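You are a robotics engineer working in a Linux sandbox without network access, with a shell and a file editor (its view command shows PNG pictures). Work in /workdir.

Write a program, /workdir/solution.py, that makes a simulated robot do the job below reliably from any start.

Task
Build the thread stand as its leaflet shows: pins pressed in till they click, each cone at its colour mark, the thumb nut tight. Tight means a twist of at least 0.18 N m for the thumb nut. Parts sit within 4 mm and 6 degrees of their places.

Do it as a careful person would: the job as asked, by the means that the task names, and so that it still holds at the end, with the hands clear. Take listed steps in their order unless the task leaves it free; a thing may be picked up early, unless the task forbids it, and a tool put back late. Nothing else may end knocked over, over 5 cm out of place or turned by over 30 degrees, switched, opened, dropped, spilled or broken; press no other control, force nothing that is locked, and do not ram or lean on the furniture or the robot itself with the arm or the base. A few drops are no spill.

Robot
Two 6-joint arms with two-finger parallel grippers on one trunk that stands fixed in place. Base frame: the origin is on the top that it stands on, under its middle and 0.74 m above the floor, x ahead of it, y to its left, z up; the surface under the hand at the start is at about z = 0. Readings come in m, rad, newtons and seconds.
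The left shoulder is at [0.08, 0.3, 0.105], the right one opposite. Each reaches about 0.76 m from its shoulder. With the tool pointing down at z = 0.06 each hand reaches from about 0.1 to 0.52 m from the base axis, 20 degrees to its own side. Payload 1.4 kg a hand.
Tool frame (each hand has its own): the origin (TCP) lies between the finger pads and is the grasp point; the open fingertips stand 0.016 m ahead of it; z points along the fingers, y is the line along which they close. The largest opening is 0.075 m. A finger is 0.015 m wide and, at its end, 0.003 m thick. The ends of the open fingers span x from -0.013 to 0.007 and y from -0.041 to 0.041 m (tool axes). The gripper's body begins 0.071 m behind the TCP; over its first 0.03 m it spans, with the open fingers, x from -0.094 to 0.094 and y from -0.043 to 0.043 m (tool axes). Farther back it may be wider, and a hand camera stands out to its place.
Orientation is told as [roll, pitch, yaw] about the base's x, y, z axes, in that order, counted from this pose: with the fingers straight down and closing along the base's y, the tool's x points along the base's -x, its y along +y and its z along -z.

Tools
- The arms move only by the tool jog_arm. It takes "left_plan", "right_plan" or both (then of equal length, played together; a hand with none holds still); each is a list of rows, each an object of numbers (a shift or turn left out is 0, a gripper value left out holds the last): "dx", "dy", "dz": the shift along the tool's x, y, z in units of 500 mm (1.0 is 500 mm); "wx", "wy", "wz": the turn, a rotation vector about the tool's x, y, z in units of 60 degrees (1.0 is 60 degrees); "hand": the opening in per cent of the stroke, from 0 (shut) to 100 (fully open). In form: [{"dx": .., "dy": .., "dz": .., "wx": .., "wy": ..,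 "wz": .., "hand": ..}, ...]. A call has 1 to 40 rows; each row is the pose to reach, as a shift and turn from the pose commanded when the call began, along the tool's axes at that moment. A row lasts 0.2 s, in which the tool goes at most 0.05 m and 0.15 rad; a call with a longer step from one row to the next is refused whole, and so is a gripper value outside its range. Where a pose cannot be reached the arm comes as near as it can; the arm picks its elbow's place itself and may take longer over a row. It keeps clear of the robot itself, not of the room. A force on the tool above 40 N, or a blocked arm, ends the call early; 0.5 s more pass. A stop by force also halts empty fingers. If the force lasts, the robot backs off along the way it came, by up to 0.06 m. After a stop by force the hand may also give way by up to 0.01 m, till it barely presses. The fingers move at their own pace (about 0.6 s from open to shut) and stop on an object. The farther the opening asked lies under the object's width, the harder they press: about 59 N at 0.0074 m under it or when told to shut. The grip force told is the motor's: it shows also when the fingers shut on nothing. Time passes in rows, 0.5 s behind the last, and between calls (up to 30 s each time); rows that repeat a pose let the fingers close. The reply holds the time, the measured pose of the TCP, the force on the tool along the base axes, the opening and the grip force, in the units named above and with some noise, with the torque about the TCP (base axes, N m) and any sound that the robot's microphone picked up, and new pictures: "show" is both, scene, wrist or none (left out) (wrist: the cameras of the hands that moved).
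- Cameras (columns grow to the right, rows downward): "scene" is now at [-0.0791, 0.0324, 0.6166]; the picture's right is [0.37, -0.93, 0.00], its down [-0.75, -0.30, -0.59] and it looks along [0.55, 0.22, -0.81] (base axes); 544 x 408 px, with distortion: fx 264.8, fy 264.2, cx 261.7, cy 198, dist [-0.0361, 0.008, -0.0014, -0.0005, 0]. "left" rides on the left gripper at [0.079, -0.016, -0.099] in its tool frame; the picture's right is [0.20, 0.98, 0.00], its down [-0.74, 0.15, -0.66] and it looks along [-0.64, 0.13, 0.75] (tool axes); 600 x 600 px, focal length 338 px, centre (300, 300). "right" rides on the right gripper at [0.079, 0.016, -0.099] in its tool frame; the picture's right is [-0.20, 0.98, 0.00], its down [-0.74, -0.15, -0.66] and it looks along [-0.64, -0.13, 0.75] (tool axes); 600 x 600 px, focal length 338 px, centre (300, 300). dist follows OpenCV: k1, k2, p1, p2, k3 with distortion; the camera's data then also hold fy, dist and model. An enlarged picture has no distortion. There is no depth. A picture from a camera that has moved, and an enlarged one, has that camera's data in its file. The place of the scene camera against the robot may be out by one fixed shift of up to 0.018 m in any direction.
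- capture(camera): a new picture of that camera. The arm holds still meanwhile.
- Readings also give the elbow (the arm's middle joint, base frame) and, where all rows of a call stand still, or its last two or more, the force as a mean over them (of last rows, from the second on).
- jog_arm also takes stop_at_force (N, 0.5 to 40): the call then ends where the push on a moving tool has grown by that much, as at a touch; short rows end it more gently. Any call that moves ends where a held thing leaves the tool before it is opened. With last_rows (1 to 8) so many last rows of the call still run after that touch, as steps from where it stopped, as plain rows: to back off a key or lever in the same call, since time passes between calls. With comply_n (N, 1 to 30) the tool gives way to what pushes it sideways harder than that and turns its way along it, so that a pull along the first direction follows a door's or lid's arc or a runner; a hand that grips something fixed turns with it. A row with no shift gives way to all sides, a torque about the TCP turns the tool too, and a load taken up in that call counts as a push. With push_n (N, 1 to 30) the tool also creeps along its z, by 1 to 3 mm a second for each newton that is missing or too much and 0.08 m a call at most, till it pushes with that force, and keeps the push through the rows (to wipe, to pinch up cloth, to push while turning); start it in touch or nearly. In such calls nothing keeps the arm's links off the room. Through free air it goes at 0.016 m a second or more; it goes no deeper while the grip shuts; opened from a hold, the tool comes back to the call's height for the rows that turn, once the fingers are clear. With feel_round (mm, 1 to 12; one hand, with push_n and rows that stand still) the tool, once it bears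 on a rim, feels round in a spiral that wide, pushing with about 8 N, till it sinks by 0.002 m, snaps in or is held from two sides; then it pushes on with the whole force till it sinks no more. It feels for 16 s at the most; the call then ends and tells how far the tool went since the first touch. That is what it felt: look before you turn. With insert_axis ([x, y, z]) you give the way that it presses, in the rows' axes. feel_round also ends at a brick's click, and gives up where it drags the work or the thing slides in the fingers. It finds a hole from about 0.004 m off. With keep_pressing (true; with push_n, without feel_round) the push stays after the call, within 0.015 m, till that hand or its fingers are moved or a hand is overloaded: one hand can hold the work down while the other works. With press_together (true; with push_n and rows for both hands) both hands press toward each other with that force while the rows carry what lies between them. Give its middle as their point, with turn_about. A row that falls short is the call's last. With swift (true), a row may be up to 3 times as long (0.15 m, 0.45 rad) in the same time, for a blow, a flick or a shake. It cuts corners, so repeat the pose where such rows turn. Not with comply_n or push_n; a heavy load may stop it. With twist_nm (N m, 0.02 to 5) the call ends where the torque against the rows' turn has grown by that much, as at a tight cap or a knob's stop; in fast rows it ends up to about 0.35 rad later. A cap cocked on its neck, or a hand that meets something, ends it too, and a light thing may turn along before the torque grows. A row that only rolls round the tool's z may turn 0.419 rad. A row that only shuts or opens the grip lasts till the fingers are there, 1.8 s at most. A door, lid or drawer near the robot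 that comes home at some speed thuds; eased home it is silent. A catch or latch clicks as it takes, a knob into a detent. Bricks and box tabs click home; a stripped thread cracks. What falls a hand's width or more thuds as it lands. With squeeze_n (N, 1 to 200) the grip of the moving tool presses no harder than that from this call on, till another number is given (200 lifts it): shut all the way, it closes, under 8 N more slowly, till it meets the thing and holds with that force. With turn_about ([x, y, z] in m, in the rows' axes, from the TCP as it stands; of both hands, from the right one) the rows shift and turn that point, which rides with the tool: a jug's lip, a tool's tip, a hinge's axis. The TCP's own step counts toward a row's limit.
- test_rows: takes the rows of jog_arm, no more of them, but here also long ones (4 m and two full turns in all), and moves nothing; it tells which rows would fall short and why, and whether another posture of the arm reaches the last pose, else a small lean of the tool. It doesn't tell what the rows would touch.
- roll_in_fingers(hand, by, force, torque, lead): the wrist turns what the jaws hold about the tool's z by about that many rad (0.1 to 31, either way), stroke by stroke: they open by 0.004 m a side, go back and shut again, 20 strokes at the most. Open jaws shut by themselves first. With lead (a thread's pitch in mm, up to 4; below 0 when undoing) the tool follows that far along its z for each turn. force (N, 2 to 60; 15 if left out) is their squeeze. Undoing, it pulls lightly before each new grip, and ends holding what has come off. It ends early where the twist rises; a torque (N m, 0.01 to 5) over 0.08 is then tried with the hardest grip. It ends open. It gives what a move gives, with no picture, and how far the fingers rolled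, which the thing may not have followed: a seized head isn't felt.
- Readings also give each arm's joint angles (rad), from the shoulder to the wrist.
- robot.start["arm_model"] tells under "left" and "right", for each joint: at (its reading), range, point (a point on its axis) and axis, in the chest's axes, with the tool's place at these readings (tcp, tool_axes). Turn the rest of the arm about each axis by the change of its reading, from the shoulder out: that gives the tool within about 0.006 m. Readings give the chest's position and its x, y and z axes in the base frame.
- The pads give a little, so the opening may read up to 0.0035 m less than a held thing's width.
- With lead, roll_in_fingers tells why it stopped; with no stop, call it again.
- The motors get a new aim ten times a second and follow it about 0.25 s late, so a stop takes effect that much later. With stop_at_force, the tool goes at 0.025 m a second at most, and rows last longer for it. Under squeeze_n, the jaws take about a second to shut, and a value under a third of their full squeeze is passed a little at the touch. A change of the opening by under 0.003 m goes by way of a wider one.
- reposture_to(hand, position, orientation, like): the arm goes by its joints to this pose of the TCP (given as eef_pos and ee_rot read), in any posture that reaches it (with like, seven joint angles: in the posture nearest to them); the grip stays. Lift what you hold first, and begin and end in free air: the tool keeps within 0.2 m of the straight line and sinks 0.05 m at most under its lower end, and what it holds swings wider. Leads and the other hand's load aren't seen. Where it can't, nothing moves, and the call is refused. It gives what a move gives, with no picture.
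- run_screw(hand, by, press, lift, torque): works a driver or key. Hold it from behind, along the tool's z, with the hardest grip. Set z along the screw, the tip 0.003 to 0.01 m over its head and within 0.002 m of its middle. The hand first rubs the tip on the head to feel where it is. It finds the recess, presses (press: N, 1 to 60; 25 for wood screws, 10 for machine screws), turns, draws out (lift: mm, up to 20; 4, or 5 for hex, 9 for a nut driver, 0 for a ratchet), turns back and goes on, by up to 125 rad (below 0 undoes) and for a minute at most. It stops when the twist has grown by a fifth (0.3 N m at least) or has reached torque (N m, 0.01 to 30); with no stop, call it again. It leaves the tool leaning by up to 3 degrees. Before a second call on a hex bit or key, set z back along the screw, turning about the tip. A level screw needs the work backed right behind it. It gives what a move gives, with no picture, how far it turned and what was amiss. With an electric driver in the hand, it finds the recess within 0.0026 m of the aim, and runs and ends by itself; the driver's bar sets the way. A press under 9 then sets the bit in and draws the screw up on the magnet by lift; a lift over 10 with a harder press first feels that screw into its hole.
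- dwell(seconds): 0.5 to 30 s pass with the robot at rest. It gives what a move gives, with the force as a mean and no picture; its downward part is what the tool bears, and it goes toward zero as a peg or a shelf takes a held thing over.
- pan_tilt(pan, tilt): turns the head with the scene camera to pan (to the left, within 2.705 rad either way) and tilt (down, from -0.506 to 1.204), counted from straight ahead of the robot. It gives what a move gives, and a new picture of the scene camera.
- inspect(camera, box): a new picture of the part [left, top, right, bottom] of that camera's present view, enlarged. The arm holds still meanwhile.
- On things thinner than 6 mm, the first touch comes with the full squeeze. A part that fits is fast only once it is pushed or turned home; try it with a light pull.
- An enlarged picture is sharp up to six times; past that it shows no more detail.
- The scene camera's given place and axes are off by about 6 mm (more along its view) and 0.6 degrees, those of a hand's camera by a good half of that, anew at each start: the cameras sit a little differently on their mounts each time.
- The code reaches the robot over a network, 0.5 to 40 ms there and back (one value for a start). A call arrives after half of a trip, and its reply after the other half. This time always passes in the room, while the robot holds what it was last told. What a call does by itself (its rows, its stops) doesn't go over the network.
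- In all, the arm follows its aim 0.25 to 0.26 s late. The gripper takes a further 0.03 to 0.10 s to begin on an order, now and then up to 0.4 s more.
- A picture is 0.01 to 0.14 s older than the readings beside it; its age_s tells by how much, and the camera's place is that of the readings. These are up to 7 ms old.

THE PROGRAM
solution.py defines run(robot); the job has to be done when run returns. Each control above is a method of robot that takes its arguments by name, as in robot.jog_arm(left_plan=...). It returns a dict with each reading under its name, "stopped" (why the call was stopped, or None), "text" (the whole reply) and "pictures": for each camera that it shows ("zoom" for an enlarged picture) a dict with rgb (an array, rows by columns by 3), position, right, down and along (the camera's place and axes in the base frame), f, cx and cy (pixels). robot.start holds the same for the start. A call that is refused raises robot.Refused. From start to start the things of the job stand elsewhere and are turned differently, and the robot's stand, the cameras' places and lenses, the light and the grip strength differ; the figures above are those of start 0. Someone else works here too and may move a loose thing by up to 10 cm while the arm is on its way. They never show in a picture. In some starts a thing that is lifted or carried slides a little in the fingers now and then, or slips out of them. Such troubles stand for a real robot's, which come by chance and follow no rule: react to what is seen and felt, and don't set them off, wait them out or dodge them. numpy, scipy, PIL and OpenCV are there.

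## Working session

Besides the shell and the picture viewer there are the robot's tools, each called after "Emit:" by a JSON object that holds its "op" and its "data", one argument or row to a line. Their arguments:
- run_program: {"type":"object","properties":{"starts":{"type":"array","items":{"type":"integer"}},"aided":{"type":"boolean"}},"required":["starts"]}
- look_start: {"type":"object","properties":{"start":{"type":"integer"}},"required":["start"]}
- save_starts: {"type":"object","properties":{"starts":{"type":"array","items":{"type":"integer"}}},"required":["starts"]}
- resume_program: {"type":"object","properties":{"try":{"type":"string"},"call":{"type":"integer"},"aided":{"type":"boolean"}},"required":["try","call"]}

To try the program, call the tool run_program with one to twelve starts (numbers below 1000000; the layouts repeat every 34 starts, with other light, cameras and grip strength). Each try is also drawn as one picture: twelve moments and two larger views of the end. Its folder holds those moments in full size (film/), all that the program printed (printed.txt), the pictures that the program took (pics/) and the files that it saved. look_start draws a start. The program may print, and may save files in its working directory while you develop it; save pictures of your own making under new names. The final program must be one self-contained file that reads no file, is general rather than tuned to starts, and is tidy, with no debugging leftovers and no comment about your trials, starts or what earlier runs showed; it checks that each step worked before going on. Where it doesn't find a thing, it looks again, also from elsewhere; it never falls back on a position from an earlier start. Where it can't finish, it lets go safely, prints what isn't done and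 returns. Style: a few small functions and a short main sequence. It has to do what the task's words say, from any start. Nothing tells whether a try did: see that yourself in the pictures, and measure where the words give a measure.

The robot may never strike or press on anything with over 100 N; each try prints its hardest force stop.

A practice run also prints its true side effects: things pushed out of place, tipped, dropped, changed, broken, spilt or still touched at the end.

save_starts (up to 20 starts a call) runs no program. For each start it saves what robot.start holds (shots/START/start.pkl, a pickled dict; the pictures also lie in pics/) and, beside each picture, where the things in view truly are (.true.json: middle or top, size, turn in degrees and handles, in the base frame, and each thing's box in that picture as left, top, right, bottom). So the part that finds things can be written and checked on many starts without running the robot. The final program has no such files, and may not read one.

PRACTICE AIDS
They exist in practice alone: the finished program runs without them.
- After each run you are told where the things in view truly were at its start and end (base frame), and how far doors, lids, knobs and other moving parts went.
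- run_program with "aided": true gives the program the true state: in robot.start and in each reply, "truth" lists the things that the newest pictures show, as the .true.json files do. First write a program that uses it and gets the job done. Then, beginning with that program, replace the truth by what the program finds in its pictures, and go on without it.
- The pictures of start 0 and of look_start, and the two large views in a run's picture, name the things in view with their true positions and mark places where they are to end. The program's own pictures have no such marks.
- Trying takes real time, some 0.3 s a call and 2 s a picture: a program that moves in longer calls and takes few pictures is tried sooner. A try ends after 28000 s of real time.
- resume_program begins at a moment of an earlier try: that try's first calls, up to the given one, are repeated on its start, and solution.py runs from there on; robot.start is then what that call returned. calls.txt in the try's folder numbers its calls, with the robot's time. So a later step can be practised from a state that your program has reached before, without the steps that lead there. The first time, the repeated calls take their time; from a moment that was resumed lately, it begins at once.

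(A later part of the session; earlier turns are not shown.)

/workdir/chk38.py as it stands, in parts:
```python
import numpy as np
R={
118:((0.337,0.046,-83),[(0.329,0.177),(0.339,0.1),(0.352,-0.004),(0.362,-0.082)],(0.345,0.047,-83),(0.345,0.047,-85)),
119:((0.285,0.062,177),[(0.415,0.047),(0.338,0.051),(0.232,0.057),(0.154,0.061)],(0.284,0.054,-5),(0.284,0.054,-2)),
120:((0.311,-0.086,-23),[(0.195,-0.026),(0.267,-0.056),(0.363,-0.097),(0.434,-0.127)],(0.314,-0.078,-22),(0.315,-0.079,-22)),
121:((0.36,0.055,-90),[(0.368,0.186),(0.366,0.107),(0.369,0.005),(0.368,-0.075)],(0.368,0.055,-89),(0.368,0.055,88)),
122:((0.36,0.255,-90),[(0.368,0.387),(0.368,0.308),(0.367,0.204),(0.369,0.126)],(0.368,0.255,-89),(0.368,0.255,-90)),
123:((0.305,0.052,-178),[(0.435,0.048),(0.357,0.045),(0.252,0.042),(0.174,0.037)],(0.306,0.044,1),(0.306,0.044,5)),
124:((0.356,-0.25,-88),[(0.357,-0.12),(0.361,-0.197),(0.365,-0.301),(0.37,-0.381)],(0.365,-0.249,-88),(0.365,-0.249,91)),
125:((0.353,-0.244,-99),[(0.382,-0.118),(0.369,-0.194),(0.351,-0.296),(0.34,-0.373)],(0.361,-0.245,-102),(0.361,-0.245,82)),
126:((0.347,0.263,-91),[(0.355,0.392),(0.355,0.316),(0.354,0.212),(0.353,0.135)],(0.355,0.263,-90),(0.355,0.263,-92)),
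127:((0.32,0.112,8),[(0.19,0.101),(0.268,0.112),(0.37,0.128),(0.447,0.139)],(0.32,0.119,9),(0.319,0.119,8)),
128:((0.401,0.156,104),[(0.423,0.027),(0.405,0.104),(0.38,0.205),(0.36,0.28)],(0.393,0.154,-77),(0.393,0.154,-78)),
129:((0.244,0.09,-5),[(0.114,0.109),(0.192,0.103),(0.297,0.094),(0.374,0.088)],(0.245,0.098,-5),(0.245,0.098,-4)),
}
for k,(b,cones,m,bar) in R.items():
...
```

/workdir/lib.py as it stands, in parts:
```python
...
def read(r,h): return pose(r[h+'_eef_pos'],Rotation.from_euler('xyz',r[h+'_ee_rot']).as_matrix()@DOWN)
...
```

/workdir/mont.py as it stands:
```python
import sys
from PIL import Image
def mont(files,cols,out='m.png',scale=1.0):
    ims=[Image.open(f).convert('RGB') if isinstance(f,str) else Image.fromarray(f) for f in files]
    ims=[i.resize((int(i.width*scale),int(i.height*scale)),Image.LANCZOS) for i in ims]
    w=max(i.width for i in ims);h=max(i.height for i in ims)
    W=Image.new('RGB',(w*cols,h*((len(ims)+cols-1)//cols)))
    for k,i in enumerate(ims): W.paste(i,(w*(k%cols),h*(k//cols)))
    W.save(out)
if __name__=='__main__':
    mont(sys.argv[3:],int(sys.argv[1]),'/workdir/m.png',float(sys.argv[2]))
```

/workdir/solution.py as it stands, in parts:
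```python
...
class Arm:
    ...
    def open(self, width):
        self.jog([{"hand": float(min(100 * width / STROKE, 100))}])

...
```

Emit:
{"op": "run_program", "data": {
  "starts": [120,130,131,132,133,134,135,136,137,138,139]
}}

```text
start 120: the program ran to its end; ended at 1454 s after 809 calls; force stops 0; side effects: none; picture: runs/039_start120/film.png
truly, at the start (base frame, m): thread stand base middle [0.314, -0.075, 0.018], turned -17.0 degrees; cone dish middle [0.385, 0.232, 0.019], turned -76.0 degrees; cone holder middle [0.266, -0.373, 0.036], turned 159.0 degrees; yellow thread cone middle [0.489, 0.299, 0.067], turned 85.0 degrees; cone dish middle [0.367, 0.456, 0.007], turned 89.0 degrees; green thread cone middle [0.373, 0.35, 0.067], turned 4.0 degrees; cone dish middle [0.446, 0.086, 0.007], turned 32.0 degrees; cone holder middle [0.491, -0.563, 0.015], turned -165.0 degrees; red thread cone middle [0.476, 0.397, 0.067], turned -69.0 degrees; cone dish middle [0.155, 0.192, 0.007], turned 24.0 degrees; cone holder middle [0.406, -0.222, 0.02], turned 166.0 degrees; blue thread cone middle [0.458, 0.192, 0.067], turned 90.0 degrees; steel mast middle [0.48, -0.455, 0.117], turned -90.0 degrees; thread guide bar middle [0.37, -0.268, 0.028], turned 0.0 degrees; spool pin middle [0.405, -0.32, 0.052], turned 90.0 degrees; spool pin middle [0.405, -0.37, 0.052], turned 90.0 degrees
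truly, at the end (base frame, m): thread stand base middle [0.314, -0.075, 0.018], turned -17.0 degrees; cone dish middle [0.267, -0.052, 0.026], turned -107.0 degrees; cone holder middle [0.44, -0.104, 0.043], turned -118.0 degrees; yellow thread cone middle [0.192, -0.03, 0.078], turned 18.0 degrees; cone dish middle [0.367, -0.082, 0.026], turned 31.0 degrees; cone holder middle [0.365, -0.082, 0.043], turned 152.0 degrees; green thread cone middle [0.266, -0.052, 0.078], turned -67.0 degrees; cone dish middle [0.441, -0.104, 0.026], turned -12.0 degrees; cone holder middle [0.192, -0.03, 0.043], turned 156.0 degrees; red thread cone middle [0.365, -0.083, 0.078], turned -113.0 degrees; cone dish middle [0.191, -0.03, 0.026], turned -54.0 degrees; blue thread cone middle [0.44, -0.105, 0.078], turned 62.0 degrees; steel mast middle [0.317, -0.067, 0.12], turned -17.0 degrees; thread guide bar middle [0.316, -0.067, 0.216], turned -17.0 degrees; spool pin middle [0.365, -0.082, 0.055], turned 148.0 degrees; spool pin middle [0.266, -0.052, 0.055], turned 161.0 degrees
The thread stand is built.

start 130: the program ran to its end; ended at 1396 s after 769 calls; force stops 0; side effects: none; picture: runs/039_start130/film.png
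truly, at the start (base frame, m): thread stand base middle [0.291, 0.065, 0.018], turned 166.0 degrees; cone dish middle [0.145, 0.516, 0.007], turned 68.0 degrees; cone holder middle [0.458, -0.358, 0.02], turned 153.0 degrees; yellow thread cone middle [0.479, 0.467, 0.067], turned -120.0 degrees; cone dish middle [0.442, 0.226, 0.007], turned 124.0 degrees; cone holder middle [0.309, -0.361, 0.02], turned -86.0 degrees; cone dish middle [0.204, 0.233, 0.007], turned 79.0 degrees; cone holder middle [0.175, -0.236, 0.02], turned -79.0 degrees; red thread cone middle [0.416, 0.644, 0.055], turned -101.0 degrees; cone dish middle [0.295, 0.316, 0.007], turned 33.0 degrees; cone holder middle [0.491, -0.143, 0.036], turned 94.0 degrees; blue thread cone middle [0.458, 0.392, 0.067], turned 90.0 degrees; steel mast middle [0.48, -0.255, 0.117], turned -90.0 degrees; thread guide bar middle [0.37, -0.068, 0.028], turned 0.0 degrees; spool pin middle [0.405, -0.12, 0.052], turned 90.0 degrees; spool pin middle [0.405, -0.17, 0.052], turned 90.0 degrees
truly, at the end (base frame, m): thread stand base middle [0.291, 0.065, 0.018], turned 166.0 degrees; cone dish middle [0.339, 0.045, 0.026], turned -66.0 degrees; cone holder middle [0.339, 0.045, 0.043], turned -136.0 degrees; yellow thread cone middle [0.415, 0.028, 0.078], turned 156.0 degrees; cone dish middle [0.416, 0.027, 0.026], turned 109.0 degrees; cone holder middle [0.238, 0.069, 0.043], turned 44.0 degrees; green thread cone middle [0.338, 0.045, 0.078], turned -71.0 degrees; cone dish middle [0.163, 0.089, 0.026], turned 38.0 degrees; cone holder middle [0.162, 0.089, 0.043], turned -91.0 degrees; red thread cone middle [0.238, 0.069, 0.078], turned 176.0 degrees; cone dish middle [0.239, 0.07, 0.026], turned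 -25.0 degrees; blue thread cone middle [0.163, 0.089, 0.078], turned -13.0 degrees; steel mast middle [0.289, 0.057, 0.12], turned -15.0 degrees; thread guide bar middle [0.289, 0.057, 0.216], turned -16.0 degrees; spool pin middle [0.339, 0.045, 0.055], turned 107.0 degrees; spool pin middle [0.415, 0.027, 0.055], turned 136.0 degrees
Trouble with the holder: the holder is not where it was.
The thread stand is built.

start 131: the program ran to its end; ended at 2268 s after 1191 calls; force stops 0; side effects: none; picture: runs/039_start131/film.png
truly, at the start (base frame, m): thread stand base middle [0.321, 0.188, 0.018], turned -1.0 degrees; cone dish middle [0.125, 0.471, 0.007], turned -154.0 degrees; cone holder middle [0.279, -0.053, 0.036], turned -74.0 degrees; yellow thread cone middle [0.483, 0.603, 0.067], turned -168.0 degrees; cone dish middle [0.156, 0.614, 0.007], turned 61.0 degrees; cone holder middle [0.244, -0.142, 0.036], turned 38.0 degrees; green thread cone middle [0.334, 0.784, 0.022], turned 12.0 degrees; cone dish middle [0.355, 0.431, 0.013], turned -21.0 degrees; cone holder middle [0.37, -0.223, 0.02], turned 144.0 degrees; cone dish middle [0.366, 0.304, 0.007], turned -92.0 degrees; cone holder middle [0.324, -0.134, 0.036], turned -27.0 degrees; blue thread cone middle [0.47, 0.427, 0.055], turned -164.0 degrees; steel mast middle [0.48, -0.155, 0.117], turned -90.0 degrees; thread guide bar middle [0.37, 0.032, 0.028], turned 0.0 degrees; spool pin middle [0.405, -0.02, 0.052], turned 90.0 degrees; spool pin middle [0.405, -0.07, 0.052], turned 90.0 degrees
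truly, at the end (base frame, m): thread stand base middle [0.321, 0.188, 0.018], turned -1.0 degrees; cone dish middle [0.191, 0.199, 0.026], turned 133.0 degrees; yellow thread cone middle [0.191, 0.198, 0.078], turned 148.0 degrees; cone dish middle [0.27, 0.197, 0.026], turned 29.0 degrees; green thread cone middle [0.268, 0.198, 0.078], turned -65.0 degrees; cone dish middle [0.373, 0.195, 0.026], turned -65.0 degrees; red thread cone middle [0.372, 0.195, 0.078], turned 29.0 degrees; cone dish middle [0.451, 0.192, 0.026], turned -95.0 degrees; cone holder middle [0.269, 0.197, 0.043], turned 26.0 degrees; blue thread cone middle [0.451, 0.192, 0.078], turned 134.0 degrees; steel mast middle [0.322, 0.196, 0.12], turned 0.0 degrees; thread guide bar middle [0.322, 0.195, 0.216], turned 0.0 degrees; spool pin middle [0.269, 0.197, 0.055], turned 134.0 degrees; thumb nut middle [0.322, 0.196, 0.227], turned 149.0 degrees; folded yellow t-shirt middle [0.595, -0.07, 0.651], turned -89.0 degrees; folded blue t-shirt middle [0.605, -0.066, 0.63], turned -91.0 degrees
Trouble with the pin: the pin doesn't click.
Trouble with the holder: the holder is not where it was.
Trouble with the green cone: no green cone is to be seen.
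Trouble with the green cone: no green cone is to be seen.
Trouble with the green cone: stopped in row 9 (left hand): the held thing left the tool.
Trouble with the green cone: no green cone is to be seen.
Trouble with the green cone: the fingers don't get round the green cone.
The thread stand is built.

start 132: the program ran to its end; ended at 1583 s after 881 calls; force stops 0; side effects: none; picture: runs/039_start132/film.png
truly, at the start (base frame, m): thread stand base middle [0.25, 0.048, 0.018], turned 65.0 degrees; cone dish middle [0.134, 0.441, 0.007], turned 141.0 degrees; cone holder middle [0.244, -0.286, 0.036], turned -37.0 degrees; yellow thread cone middle [0.489, 0.355, 0.067], turned 27.0 degrees; cone dish middle [0.162, 0.559, 0.007], turned -169.0 degrees; cone holder middle [0.319, -0.425, 0.02], turned 68.0 degrees; cone dish middle [0.471, 0.167, 0.007], turned -13.0 degrees; cone holder middle [0.229, -0.359, 0.036], turned -113.0 degrees; red thread cone middle [0.458, 0.468, 0.067], turned 90.0 degrees; cone dish middle [0.368, 0.35, 0.019], turned -40.0 degrees; cone holder middle [0.279, -0.214, 0.036], turned 103.0 degrees; blue thread cone middle [0.468, 0.258, 0.067], turned 53.0 degrees; steel mast middle [0.48, -0.355, 0.117], turned -90.0 degrees; thread guide bar middle [0.37, -0.168, 0.028], turned 0.0 degrees; spool pin middle [0.405, -0.22, 0.052], turned 90.0 degrees; spool pin middle [0.405, -0.27, 0.052], turned 90.0 degrees
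truly, at the end (base frame, m): thread stand base middle [0.25, 0.048, 0.018], turned 65.0 degrees; cone dish middle [0.298, 0.169, 0.026], turned -162.0 degrees; cone holder middle [0.265, 0.098, 0.043], turned 44.0 degrees; yellow thread cone middle [0.187, -0.066, 0.078], turned -73.0 degrees; cone dish middle [0.221, 0.004, 0.026], turned 2.0 degrees; cone holder middle [0.187, -0.066, 0.043], turned 162.0 degrees; green thread cone middle [0.221, 0.004, 0.078], turned -97.0 degrees; cone dish middle [0.266, 0.098, 0.026], turned -172.0 degrees; cone holder middle [0.221, 0.004, 0.043], turned -16.0 degrees; red thread cone middle [0.265, 0.097, 0.078], turned 19.0 degrees; cone dish middle [0.188, -0.067, 0.026], turned -50.0 degrees; cone holder middle [0.298, 0.169, 0.043], turned 172.0 degrees; blue thread cone middle [0.297, 0.169, 0.078], turned 35.0 degrees; steel mast middle [0.243, 0.051, 0.12], turned 65.0 degrees; thread guide bar middle [0.243, 0.051, 0.216], turned 64.0 degrees; spool pin middle [0.265, 0.098, 0.055], turned 155.0 degrees
Trouble with the holder: the holder is not where it was.
The thread stand is built.

start 133: the program ran to its end; ended at 1482 s after 853 calls; force stops 0; side effects: none; picture: runs/039_start133/film.png
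truly, at the start (base frame, m): thread stand base middle [0.321, 0.233, 0.018], turned -168.0 degrees; cone dish middle [0.32, 0.381, 0.007], turned 140.0 degrees; cone holder middle [0.461, 0.087, 0.02], turned -64.0 degrees; yellow thread cone middle [0.471, 0.575, 0.067], turned -42.0 degrees; cone dish middle [0.116, 0.473, 0.007], turned -37.0 degrees; cone holder middle [0.17, 0.034, 0.02], turned -47.0 degrees; green thread cone middle [0.423, 0.747, 0.055], turned -80.0 degrees; cone dish middle [0.283, 0.689, 0.019], turned -18.0 degrees; cone holder middle [0.254, -0.253, 0.02], turned 38.0 degrees; cone dish middle [0.368, 0.492, 0.019], turned 90.0 degrees; cone holder middle [0.279, -0.055, 0.036], turned 72.0 degrees; blue thread cone middle [0.458, 0.492, 0.067], turned 90.0 degrees; steel mast middle [0.48, -0.155, 0.117], turned -90.0 degrees; thread guide bar middle [0.37, 0.032, 0.028], turned 0.0 degrees; spool pin middle [0.405, -0.02, 0.052], turned 90.0 degrees; spool pin middle [0.405, -0.07, 0.052], turned 90.0 degrees
truly, at the end (base frame, m): thread stand base middle [0.32, 0.233, 0.018], turned -168.0 degrees; cone dish middle [0.45, 0.252, 0.026], turned 106.0 degrees; cone holder middle [0.271, 0.216, 0.043], turned -39.0 degrees; yellow thread cone middle [0.449, 0.253, 0.078], turned -94.0 degrees; cone dish middle [0.373, 0.236, 0.026], turned -164.0 degrees; cone holder middle [0.449, 0.252, 0.043], turned -1.0 degrees; green thread cone middle [0.373, 0.237, 0.078], turned -126.0 degrees; cone dish middle [0.195, 0.199, 0.026], turned -51.0 degrees; cone holder middle [0.195, 0.199, 0.043], turned 139.0 degrees; red thread cone middle [0.272, 0.216, 0.078], turned 35.0 degrees; cone dish middle [0.272, 0.215, 0.026], turned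 73.0 degrees; cone holder middle [0.373, 0.237, 0.043], turned 105.0 degrees; blue thread cone middle [0.195, 0.199, 0.078], turned 58.0 degrees; steel mast middle [0.323, 0.225, 0.12], turned 12.0 degrees; thread guide bar middle [0.323, 0.225, 0.216], turned 12.0 degrees; spool pin middle [0.449, 0.252, 0.055], turned 103.0 degrees
The thread stand is built.

start 134: the program ran to its end; ended at 1576 s after 864 calls; force stops 0; side effects: none; picture: runs/039_start134/film.png
truly, at the start (base frame, m): thread stand base middle [0.36, 0.155, 0.018], turned -90.0 degrees; cone dish middle [0.143, 0.424, 0.007], turned 85.0 degrees; cone holder middle [0.197, 0.138, 0.02], turned -80.0 degrees; yellow thread cone middle [0.475, 0.496, 0.067], turned -9.0 degrees; cone dish middle [0.076, 0.539, 0.007], turned 89.0 degrees; cone holder middle [0.332, -0.25, 0.036], turned -107.0 degrees; green thread cone middle [0.396, 0.541, 0.067], turned 1.0 degrees; cone dish middle [0.368, 0.655, 0.007], turned -156.0 degrees; cone holder middle [0.477, -0.202, 0.036], turned -167.0 degrees; red thread cone middle [0.552, 0.681, 0.022], turned 177.0 degrees; cone dish middle [0.166, 0.336, 0.007], turned 131.0 degrees; cone holder middle [0.296, -0.319, 0.02], turned 161.0 degrees; blue thread cone middle [0.48, 0.281, 0.022], turned 180.0 degrees; steel mast middle [0.48, -0.255, 0.117], turned -90.0 degrees; thread guide bar middle [0.37, -0.068, 0.028], turned 0.0 degrees; spool pin middle [0.405, -0.12, 0.052], turned 90.0 degrees
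truly, at the end (base frame, m): thread stand base middle [0.36, 0.155, 0.018], turned -90.0 degrees; cone dish middle [0.368, 0.207, 0.026], turned 41.0 degrees; yellow thread cone middle [0.368, 0.285, 0.078], turned -29.0 degrees; cone dish middle [0.368, 0.025, 0.026], turned -82.0 degrees; green thread cone middle [0.368, 0.208, 0.078], turned -32.0 degrees; cone dish middle [0.368, 0.103, 0.026], turned 114.0 degrees; red thread cone middle [0.367, 0.102, 0.078], turned -148.0 degrees; cone dish middle [0.367, 0.285, 0.026], turned 157.0 degrees; blue thread cone middle [0.368, 0.025, 0.078], turned -122.0 degrees; steel mast middle [0.368, 0.155, 0.12], turned -89.0 degrees; thread guide bar middle [0.368, 0.155, 0.216], turned 90.0 degrees; thumb nut middle [0.368, 0.155, 0.227], turned 153.0 degrees; folded blue t-shirt middle [0.605, -0.166, 0.63], turned -91.0 degrees; folded yellow t-shirt middle [0.595, -0.17, 0.651], turned -89.0 degrees; dress form foot middle [0.67, 0.155, 0.637], turned -90.0 degrees; folded teal shorts middle [0.585, 0.478, 0.643], turned -89.0 degrees
Trouble with the red cone: out of the left arm's reach.
Trouble with the bar: out of the right arm's reach.
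The thread stand is built.

start 135: the program ran to its end; ended at 1480 s after 834 calls; force stops 0; side effects: none; picture: runs/039_start135/film.png
truly, at the start (base frame, m): thread stand base middle [0.351, -0.139, 0.018], turned -89.0 degrees; cone dish middle [0.226, 0.311, 0.014], turned 45.0 degrees; cone holder middle [0.178, -0.559, 0.02], turned 71.0 degrees; yellow thread cone middle [0.399, 0.18, 0.067], turned -75.0 degrees; cone dish middle [0.105, -0.156, 0.007], turned 88.0 degrees; cone holder middle [0.24, -0.65, 0.02], turned 108.0 degrees; green thread cone middle [0.358, 0.333, 0.055], turned -31.0 degrees; cone dish middle [0.311, 0.167, 0.019], turned 153.0 degrees; cone holder middle [0.319, -0.42, 0.036], turned 125.0 degrees; red thread cone middle [0.464, 0.342, 0.055], turned -132.0 degrees; cone dish middle [0.105, 0.1, 0.007], turned -14.0 degrees; cone holder middle [0.242, -0.285, 0.02], turned 8.0 degrees; blue thread cone middle [0.472, -0.019, 0.022], turned -168.0 degrees; steel mast middle [0.48, -0.555, 0.117], turned -90.0 degrees; thread guide bar middle [0.37, -0.368, 0.028], turned 0.0 degrees; spool pin middle [0.405, -0.42, 0.052], turned 90.0 degrees
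truly, at the end (base frame, m): thread stand base middle [0.351, -0.139, 0.018], turned -89.0 degrees; cone dish middle [0.357, -0.008, 0.026], turned -96.0 degrees; cone holder middle [0.36, -0.191, 0.043], turned 158.0 degrees; yellow thread cone middle [0.357, -0.008, 0.078], turned -97.0 degrees; cone dish middle [0.358, -0.087, 0.026], turned 135.0 degrees; cone holder middle [0.358, -0.087, 0.043], turned -154.0 degrees; green thread cone middle [0.357, -0.087, 0.078], turned -106.0 degrees; cone dish middle [0.362, -0.269, 0.026], turned 106.0 degrees; cone holder middle [0.357, -0.008, 0.043], turned -162.0 degrees; red thread cone middle [0.359, -0.19, 0.078], turned 137.0 degrees; cone dish middle [0.361, -0.191, 0.026], turned 167.0 degrees; cone holder middle [0.362, -0.269, 0.043], turned 49.0 degrees; blue thread cone middle [0.362, -0.268, 0.078], turned -55.0 degrees; steel mast middle [0.359, -0.139, 0.12], turned -86.0 degrees; thread guide bar middle [0.359, -0.139, 0.216], turned 91.0 degrees; spool pin middle [0.357, -0.008, 0.055], turned 151.0 degrees
Trouble with the nut: the nut is not where it was.
The thread stand is built.

start 136: the program ran to its end; ended at 1622 s after 928 calls; force stops 0; side effects: none; picture: runs/039_start136/film.png
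truly, at the start (base frame, m): thread stand base middle [0.319, 0.2, 0.018], turned -9.0 degrees; cone dish middle [0.251, 0.696, 0.019], turned 56.0 degrees; cone holder middle [0.178, -0.144, 0.02], turned -128.0 degrees; cone dish middle [0.082, 0.531, 0.007], turned -60.0 degrees; cone holder middle [0.251, -0.241, 0.02], turned -165.0 degrees; green thread cone middle [0.378, 0.693, 0.067], turned -146.0 degrees; cone dish middle [0.192, 0.348, 0.007], turned 28.0 degrees; cone holder middle [0.503, -0.23, 0.02], turned 134.0 degrees; cone dish middle [0.294, 0.578, 0.019], turned 50.0 degrees; cone holder middle [0.454, -0.081, 0.036], turned -148.0 degrees; blue thread cone middle [0.468, 0.375, 0.021], turned 173.0 degrees; steel mast middle [0.48, -0.155, 0.117], turned -90.0 degrees; thread guide bar middle [0.37, 0.032, 0.028], turned 0.0 degrees; spool pin middle [0.405, -0.02, 0.052], turned 90.0 degrees; spool pin middle [0.405, -0.07, 0.052], turned 90.0 degrees; spool pin middle [0.405, -0.12, 0.052], turned 90.0 degrees
truly, at the end (base frame, m): thread stand base middle [0.319, 0.2, 0.018], turned -9.0 degrees; cone dish middle [0.449, 0.187, 0.026], turned -103.0 degrees; yellow thread cone middle [0.192, 0.23, 0.078], turned -24.0 degrees; cone dish middle [0.372, 0.2, 0.026], turned 142.0 degrees; green thread cone middle [0.269, 0.216, 0.078], turned -175.0 degrees; cone dish middle [0.192, 0.229, 0.026], turned 114.0 degrees; red thread cone middle [0.371, 0.2, 0.078], turned 73.0 degrees; cone dish middle [0.269, 0.217, 0.026], turned 10.0 degrees; cone holder middle [0.372, 0.2, 0.043], turned -143.0 degrees; blue thread cone middle [0.448, 0.188, 0.078], turned -112.0 degrees; steel mast middle [0.321, 0.208, 0.12], turned -8.0 degrees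; thread guide bar middle [0.321, 0.208, 0.216], turned -10.0 degrees; spool pin middle [0.448, 0.187, 0.055], turned 111.0 degrees; spool pin middle [0.372, 0.2, 0.055], turned 126.0 degrees; thumb nut middle [0.321, 0.208, 0.227], turned -19.0 degrees; folded yellow t-shirt middle [0.595, -0.07, 0.651], turned -89.0 degrees
The thread stand is built.

start 137: the program ran to its end; ended at 1392 s after 782 calls; force stops 0; side effects: none; picture: runs/039_start137/film.png
truly, at the start (base frame, m): thread stand base middle [0.315, 0.148, 0.018], turned -178.0 degrees; cone dish middle [0.16, 0.43, 0.007], turned 145.0 degrees; cone holder middle [0.192, -0.223, 0.02], turned -152.0 degrees; yellow thread cone middle [0.458, 0.38, 0.067], turned 90.0 degrees; cone dish middle [0.298, 0.392, 0.019], turned -22.0 degrees; cone holder middle [0.221, -0.098, 0.02], turned 145.0 degrees; green thread cone middle [0.291, 0.549, 0.055], turned 4.0 degrees; cone dish middle [0.381, 0.511, 0.016], turned 126.0 degrees; cone holder middle [0.469, -0.442, 0.02], turned 38.0 degrees; red thread cone middle [0.458, 0.468, 0.067], turned 90.0 degrees; cone dish middle [0.302, 0.293, 0.019], turned 111.0 degrees; blue thread cone middle [0.448, 0.307, 0.067], turned -95.0 degrees; steel mast middle [0.48, -0.355, 0.117], turned -90.0 degrees; thread guide bar middle [0.37, -0.168, 0.028], turned 0.0 degrees; spool pin middle [0.405, -0.22, 0.052], turned 90.0 degrees; spool pin middle [0.405, -0.27, 0.052], turned 90.0 degrees
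truly, at the end (base frame, m): thread stand base middle [0.315, 0.148, 0.018], turned -178.0 degrees; cone dish middle [0.185, 0.134, 0.026], turned -70.0 degrees; cone holder middle [0.263, 0.138, 0.043], turned -64.0 degrees; yellow thread cone middle [0.446, 0.146, 0.078], turned 78.0 degrees; cone dish middle [0.367, 0.142, 0.026], turned -81.0 degrees; green thread cone middle [0.368, 0.142, 0.078], turned -79.0 degrees; cone dish middle [0.263, 0.138, 0.026], turned 15.0 degrees; cone holder middle [0.367, 0.142, 0.043], turned 122.0 degrees; red thread cone middle [0.263, 0.139, 0.078], turned 29.0 degrees; cone dish middle [0.446, 0.145, 0.026], turned 72.0 degrees; blue thread cone middle [0.185, 0.134, 0.078], turned -127.0 degrees; steel mast middle [0.316, 0.139, 0.12], turned 2.0 degrees; thread guide bar middle [0.316, 0.139, 0.216], turned 2.0 degrees; spool pin middle [0.367, 0.142, 0.055], turned 152.0 degrees; spool pin middle [0.445, 0.145, 0.055], turned 137.0 degrees; spool pin middle [0.263, 0.137, 0.055], turned 167.0 degrees
The thread stand is built.

start 138: the program ran to its end; ended at 1551 s after 883 calls; force stops 0; side effects: none; picture: runs/039_start138/film.png
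truly, at the start (base frame, m): thread stand base middle [0.36, 0.055, 0.018], turned -90.0 degrees; cone dish middle [0.136, 0.467, 0.007], turned -25.0 degrees; cone holder middle [0.242, 0.062, 0.02], turned -137.0 degrees; yellow thread cone middle [0.458, 0.38, 0.067], turned 90.0 degrees; cone dish middle [0.283, 0.286, 0.019], turned 32.0 degrees; cone holder middle [0.46, -0.3, 0.036], turned -162.0 degrees; green thread cone middle [0.428, 0.554, 0.055], turned 24.0 degrees; cone dish middle [0.379, 0.302, 0.019], turned 135.0 degrees; cone holder middle [0.316, -0.372, 0.036], turned 169.0 degrees; red thread cone middle [0.454, 0.457, 0.067], turned 75.0 degrees; cone dish middle [0.48, 0.116, 0.007], turned -168.0 degrees; cone holder middle [0.256, -0.115, 0.02], turned -32.0 degrees; blue thread cone middle [0.468, 0.259, 0.067], turned 55.0 degrees; steel mast middle [0.48, -0.355, 0.117], turned -90.0 degrees; thread guide bar middle [0.37, -0.168, 0.028], turned 0.0 degrees; spool pin middle [0.405, -0.22, 0.052], turned 90.0 degrees
truly, at the end (base frame, m): thread stand base middle [0.36, 0.055, 0.018], turned -90.0 degrees; cone dish middle [0.368, 0.186, 0.026], turned -154.0 degrees; cone holder middle [0.368, 0.108, 0.043], turned -159.0 degrees; yellow thread cone middle [0.368, 0.185, 0.078], turned 48.0 degrees; cone dish middle [0.369, 0.003, 0.026], turned -29.0 degrees; cone holder middle [0.368, -0.074, 0.043], turned 60.0 degrees; green thread cone middle [0.368, 0.108, 0.078], turned -72.0 degrees; cone dish middle [0.368, 0.107, 0.026], turned 90.0 degrees; cone holder middle [0.368, 0.003, 0.043], turned -137.0 degrees; red thread cone middle [0.368, 0.002, 0.078], turned -3.0 degrees; cone dish middle [0.368, -0.074, 0.026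], turned 149.0 degrees; cone holder middle [0.368, 0.186, 0.043], turned 71.0 degrees; blue thread cone middle [0.369, -0.074, 0.078], turned 48.0 degrees; steel mast middle [0.368, 0.055, 0.12], turned -89.0 degrees; thread guide bar middle [0.368, 0.055, 0.216], turned 87.0 degrees; spool pin middle [0.368, 0.107, 0.055], turned 149.0 degrees
Trouble with the holder: the holder is not where it was.
The thread stand is built.

start 139: the program ran to its end; ended at 1535 s after 905 calls; force stops 0; side effects: none; picture: runs/039_start139/film.png
truly, at the start (base frame, m): thread stand base middle [0.434, 0.138, 0.018], turned -92.0 degrees; cone dish middle [0.229, 0.634, 0.007], turned 5.0 degrees; cone holder middle [0.475, -0.126, 0.036], turned 14.0 degrees; yellow thread cone middle [0.485, 0.484, 0.067], turned -46.0 degrees; cone dish middle [0.384, 0.37, 0.019], turned -102.0 degrees; cone holder middle [0.184, -0.19, 0.02], turned 63.0 degrees; green thread cone middle [0.374, 0.654, 0.055], turned 157.0 degrees; cone dish middle [0.211, 0.197, 0.007], turned 160.0 degrees; cone holder middle [0.301, -0.348, 0.02], turned -26.0 degrees; red thread cone middle [0.452, 0.659, 0.055], turned 165.0 degrees; cone dish middle [0.147, 0.396, 0.007], turned -34.0 degrees; cone holder middle [0.501, -0.196, 0.036], turned -80.0 degrees; blue thread cone middle [0.458, 0.392, 0.067], turned 90.0 degrees; steel mast middle [0.48, -0.255, 0.117], turned -90.0 degrees; thread guide bar middle [0.37, -0.068, 0.028], turned 0.0 degrees; spool pin middle [0.405, -0.12, 0.052], turned 90.0 degrees
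truly, at the end (base frame, m): thread stand base middle [0.434, 0.138, 0.018], turned -92.0 degrees; cone dish middle [0.437, 0.007, 0.026], turned -76.0 degrees; cone holder middle [0.444, 0.19, 0.043], turned 52.0 degrees; yellow thread cone middle [0.447, 0.268, 0.078], turned -73.0 degrees; cone dish middle [0.444, 0.19, 0.026], turned -75.0 degrees; cone holder middle [0.446, 0.268, 0.043], turned 131.0 degrees; green thread cone middle [0.444, 0.191, 0.078], turned 98.0 degrees; cone dish middle [0.44, 0.086, 0.026], turned 121.0 degrees; red thread cone middle [0.44, 0.085, 0.078], turned 107.0 degrees; cone dish middle [0.446, 0.268, 0.026], turned -21.0 degrees; cone holder middle [0.437, 0.008, 0.043], turned -13.0 degrees; blue thread cone middle [0.436, 0.008, 0.078], turned 21.0 degrees; steel mast middle [0.442, 0.138, 0.12], turned -91.0 degrees; thread guide bar middle [0.442, 0.138, 0.216], turned 88.0 degrees; spool pin middle [0.446, 0.268, 0.055], turned 148.0 degrees; spool pin middle [0.444, 0.19, 0.055], turned 133.0 degrees
Trouble with the dish: the dish is not where it was.
The thread stand is built.
```

```bash
cd /workdir && python3 - <<'E'
s=open('chk38.py').read()
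new='''import numpy as np
R={
120:((0.314,-0.075,-17),[(0.192,-0.03),(0.266,-0.052),(0.365,-0.083),(0.44,-0.105)],(0.317,-0.067,-17),(0.316,-0.067,-17)),
130:((0.291,0.065,166),[(0.415,0.028),(0.338,0.045),(0.238,0.069),(0.163,0.089)],(0.289,0.057,-15),(0.289,0.057,-16)),
131:((0.321,0.188,-1),[(0.191,0.198),(0.268,0.198),(0.372,0.195),(0.451,0.192)],(0.322,0.196,0),(0.322,0.195,0)),
132:((0.25,0.048,65),[(0.187,-0.066),(0.221,0.004),(0.265,0.097),(0.297,0.169)],(0.243,0.051,65),(0.243,0.051,64)),
133:((0.32,0.233,-168),[(0.449,0.253),(0.373,0.237),(0.272,0.216),(0.195,0.199)],(0.323,0.225,12),(0.323,0.225,12)),
134:((0.36,0.155,-90),[(0.368,0.285),(0.368,0.208),(0.367,0.102),(0.368,0.025)],(0.368,0.155,-89),(0.368,0.155,90)),
135:((0.351,-0.139,-89),[(0.357,-0.008),(0.357,-0.087),(0.359,-0.19),(0.362,-0.268)],(0.359,-0.139,-86),(0.359,-0.139,91)),
136:((0.319,0.2,-9),[(0.192,0.23),(0.269,0.216),(0.371,0.2),(0.448,0.188)],(0.321,0.208,-8),(0.321,0.208,-10)),
137:((0.315,0.148,-178),[(0.446,0.146),(0.368,0.142),(0.263,0.139),(0.185,0.134)],(0.316,0.139,2),(0.316,0.139,2)),
138:((0.36,0.055,-90),[(0.368,0.185),(0.368,0.108),(0.368,0.002),(0.369,-0.074)],(0.368,0.055,-89),(0.368,0.055,87)),
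139:((0.434,0.138,-92),[(0.447,0.268),(0.444,0.191),(0.44,0.085),(0.436,0.008)],(0.442,0.138,-91),(0.442,0.138,88)),
}
'''
exec(new+s[s.index('for k,'):])
import glob
from mont import mont
mont([f for r in sorted(glob.glob('runs/039_*')) for f in sorted(glob.glob(r+'/film/*.png'))[5:]],7,'m.png',0.42)
E
cmp solution.py runs/039_start139/solution.py && echo same; grep -n "#" solution.py | grep -v -- "-----" | cut -c1-150 | head -20
```

```text
120 cones mm [0.7 0.6 1.2 0.7] mast 0.7 mm 0 deg bar 0.5 mm 0 deg
130 cones mm [2.2 1.6 1.  0.3] mast 0.2 mm -1 deg bar 0.2 mm -2 deg
131 cones mm [0.3 1.6 1.1 1.7] mast 0.9 mm 1 deg bar 1.3 mm 1 deg
132 cones mm [0.9 0.3 1.5 0.7] mast 0.5 mm 0 deg bar 0.5 mm -1 deg
133 cones mm [0.8 1.1 2.  1. ] mast 1.3 mm 0 deg bar 1.3 mm 0 deg
134 cones mm [0.  1.  1.4 0. ] mast 0.0 mm 1 deg bar 0.0 mm 0 deg
135 cones mm [0.9 1.1 1.2 1.1] mast 0.1 mm 3 deg bar 0.1 mm 0 deg
136 cones mm [1.8 0.1 0.7 0.8] mast 0.8 mm 1 deg bar 0.8 mm -1 deg
137 cones mm [1.7 0.8 0.9 1.5] mast 1.2 mm 0 deg bar 1.2 mm 0 deg
138 cones mm [0.  1.  1.  1.4] mast 0.0 mm 1 deg bar 0.0 mm -3 deg
139 cones mm [0.6 1.3 0.8 1.5] mast 0.3 mm 1 deg bar 0.3 mm 0 deg
same
288:# How the inside of an edge differs from its outside: weights on log red, log green, log blue and saturation.
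441:# For each kind: its edges, the solids that hold it and balls (x, y, z, radius) that fill it.
807:# What the robot's own guard keeps each arm out of.
1252:# The costlier grips are for parts that lie flat, upside down or close beside something.
1338:# Hue (degrees) and its leeway, the range of saturation, and the range of brightness against the table's.
1961:# The leaflet's steps: what carries each part, and the heights (mm) on that at which the part first meets it,
1962:# is surely on its way, is let go, and comes to rest.
2131:        # A nut catches on its thread and would pull the stand along, so it is left there.
```

View /workdir/m.png

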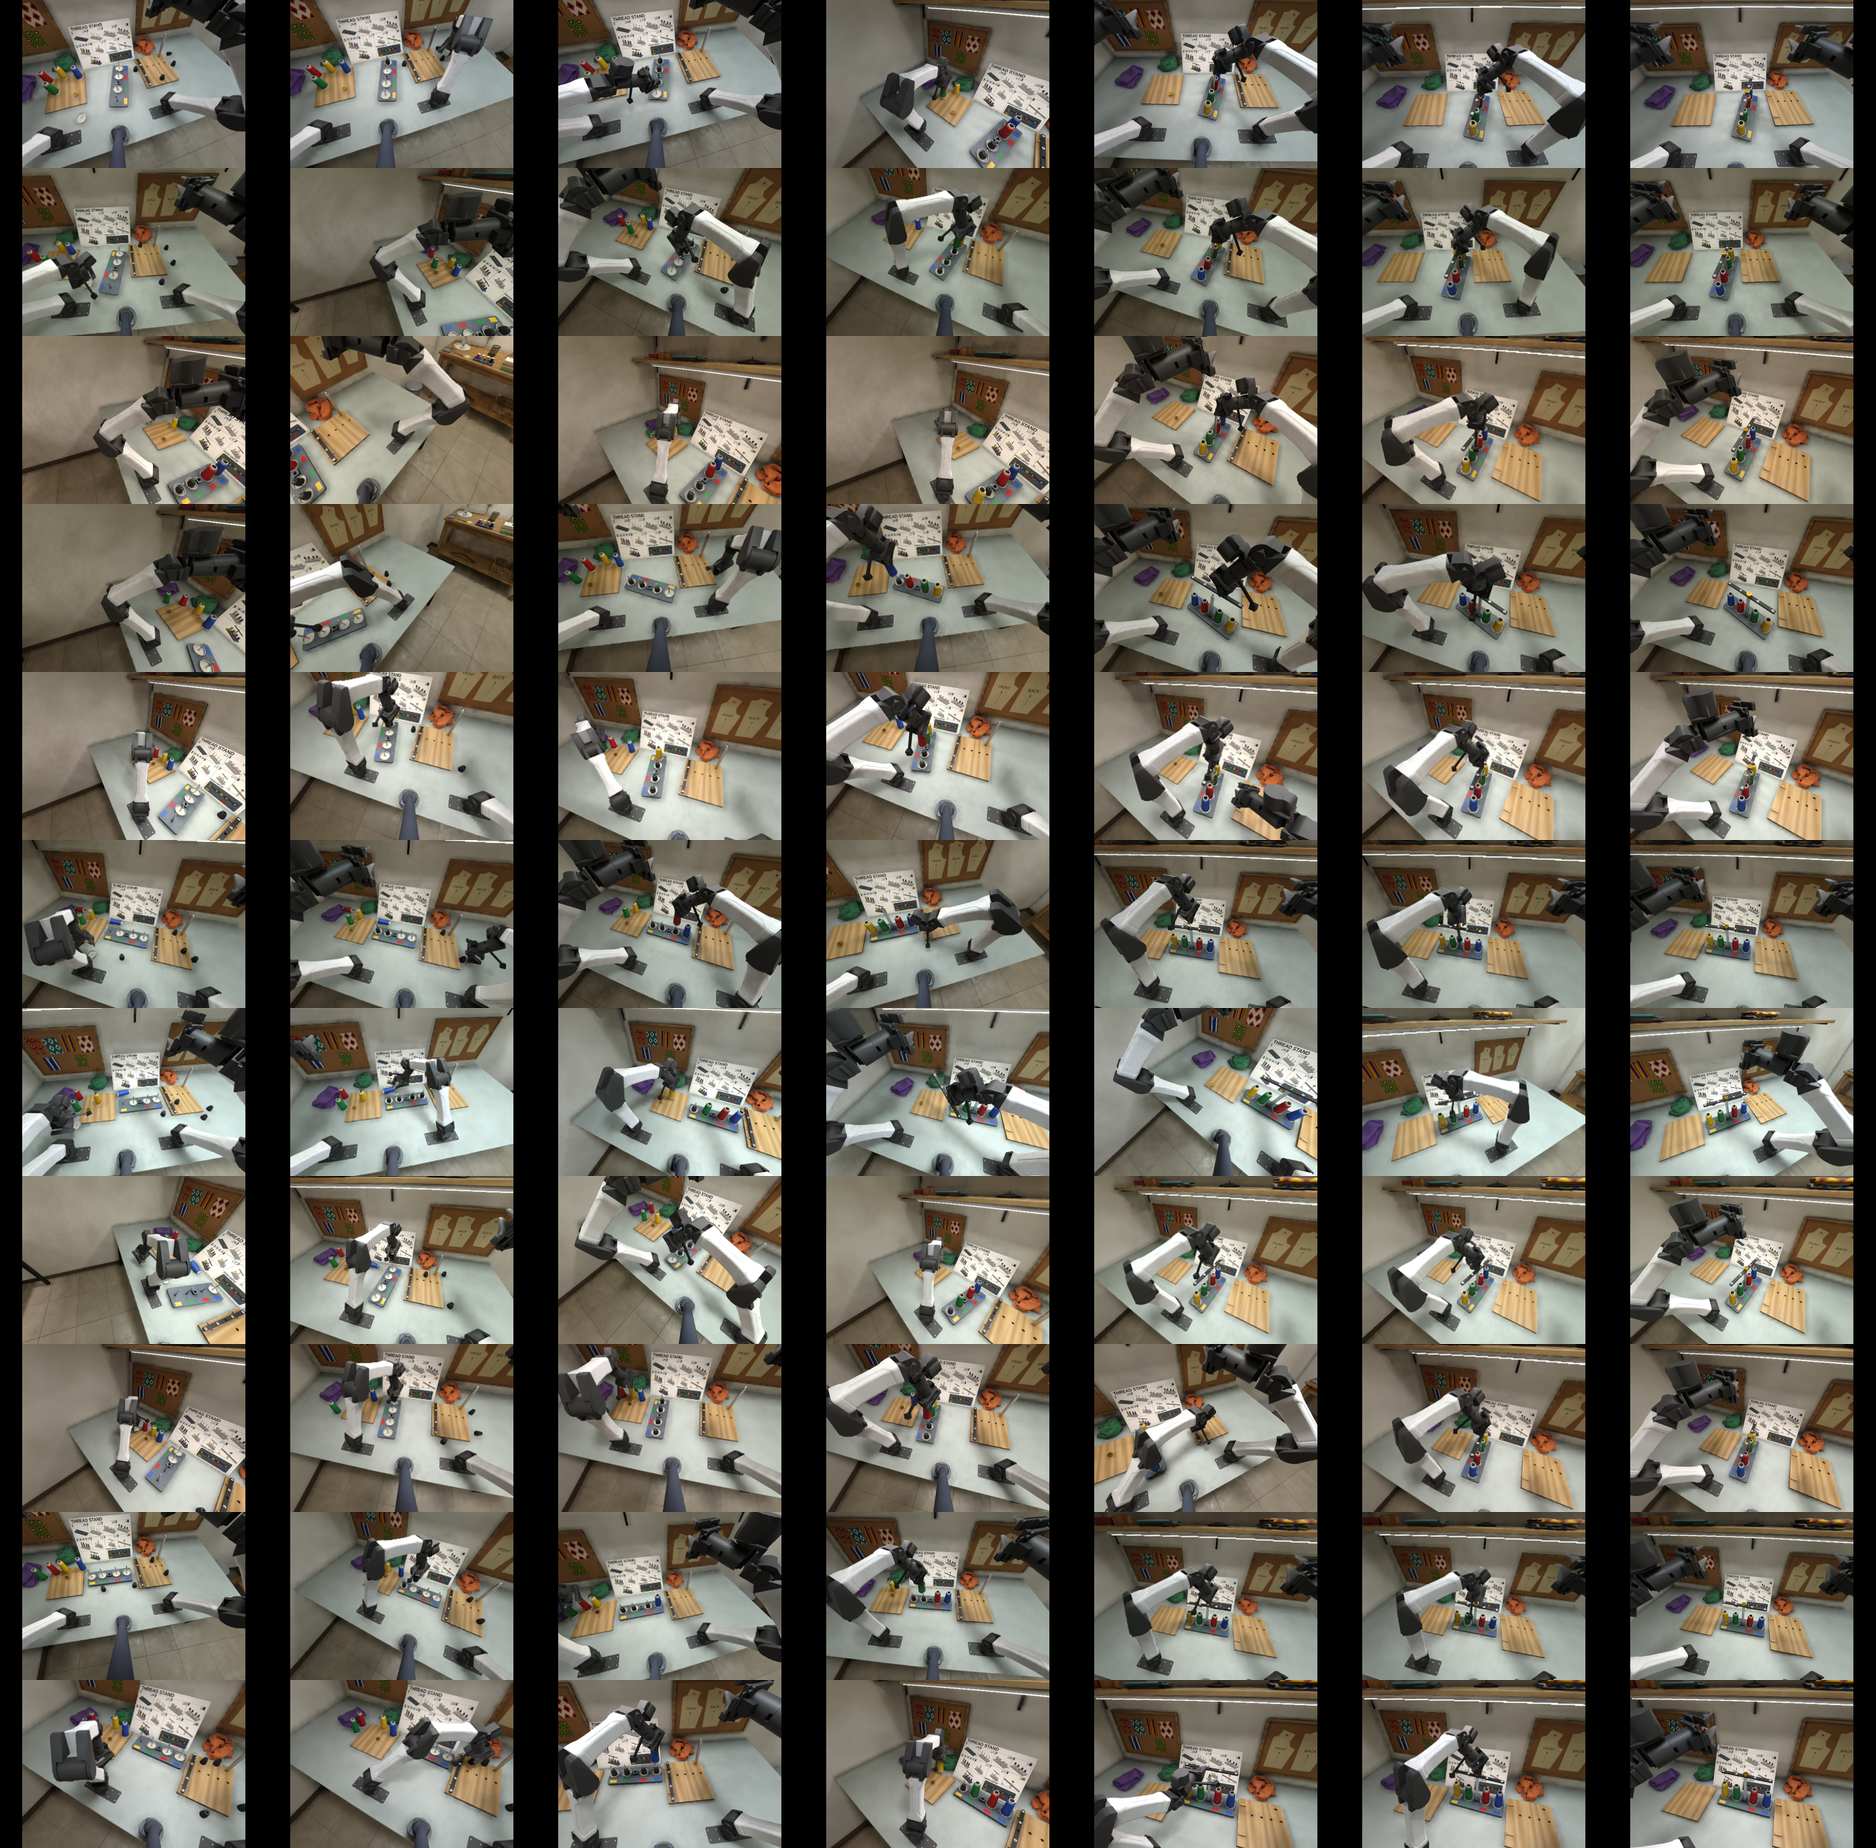

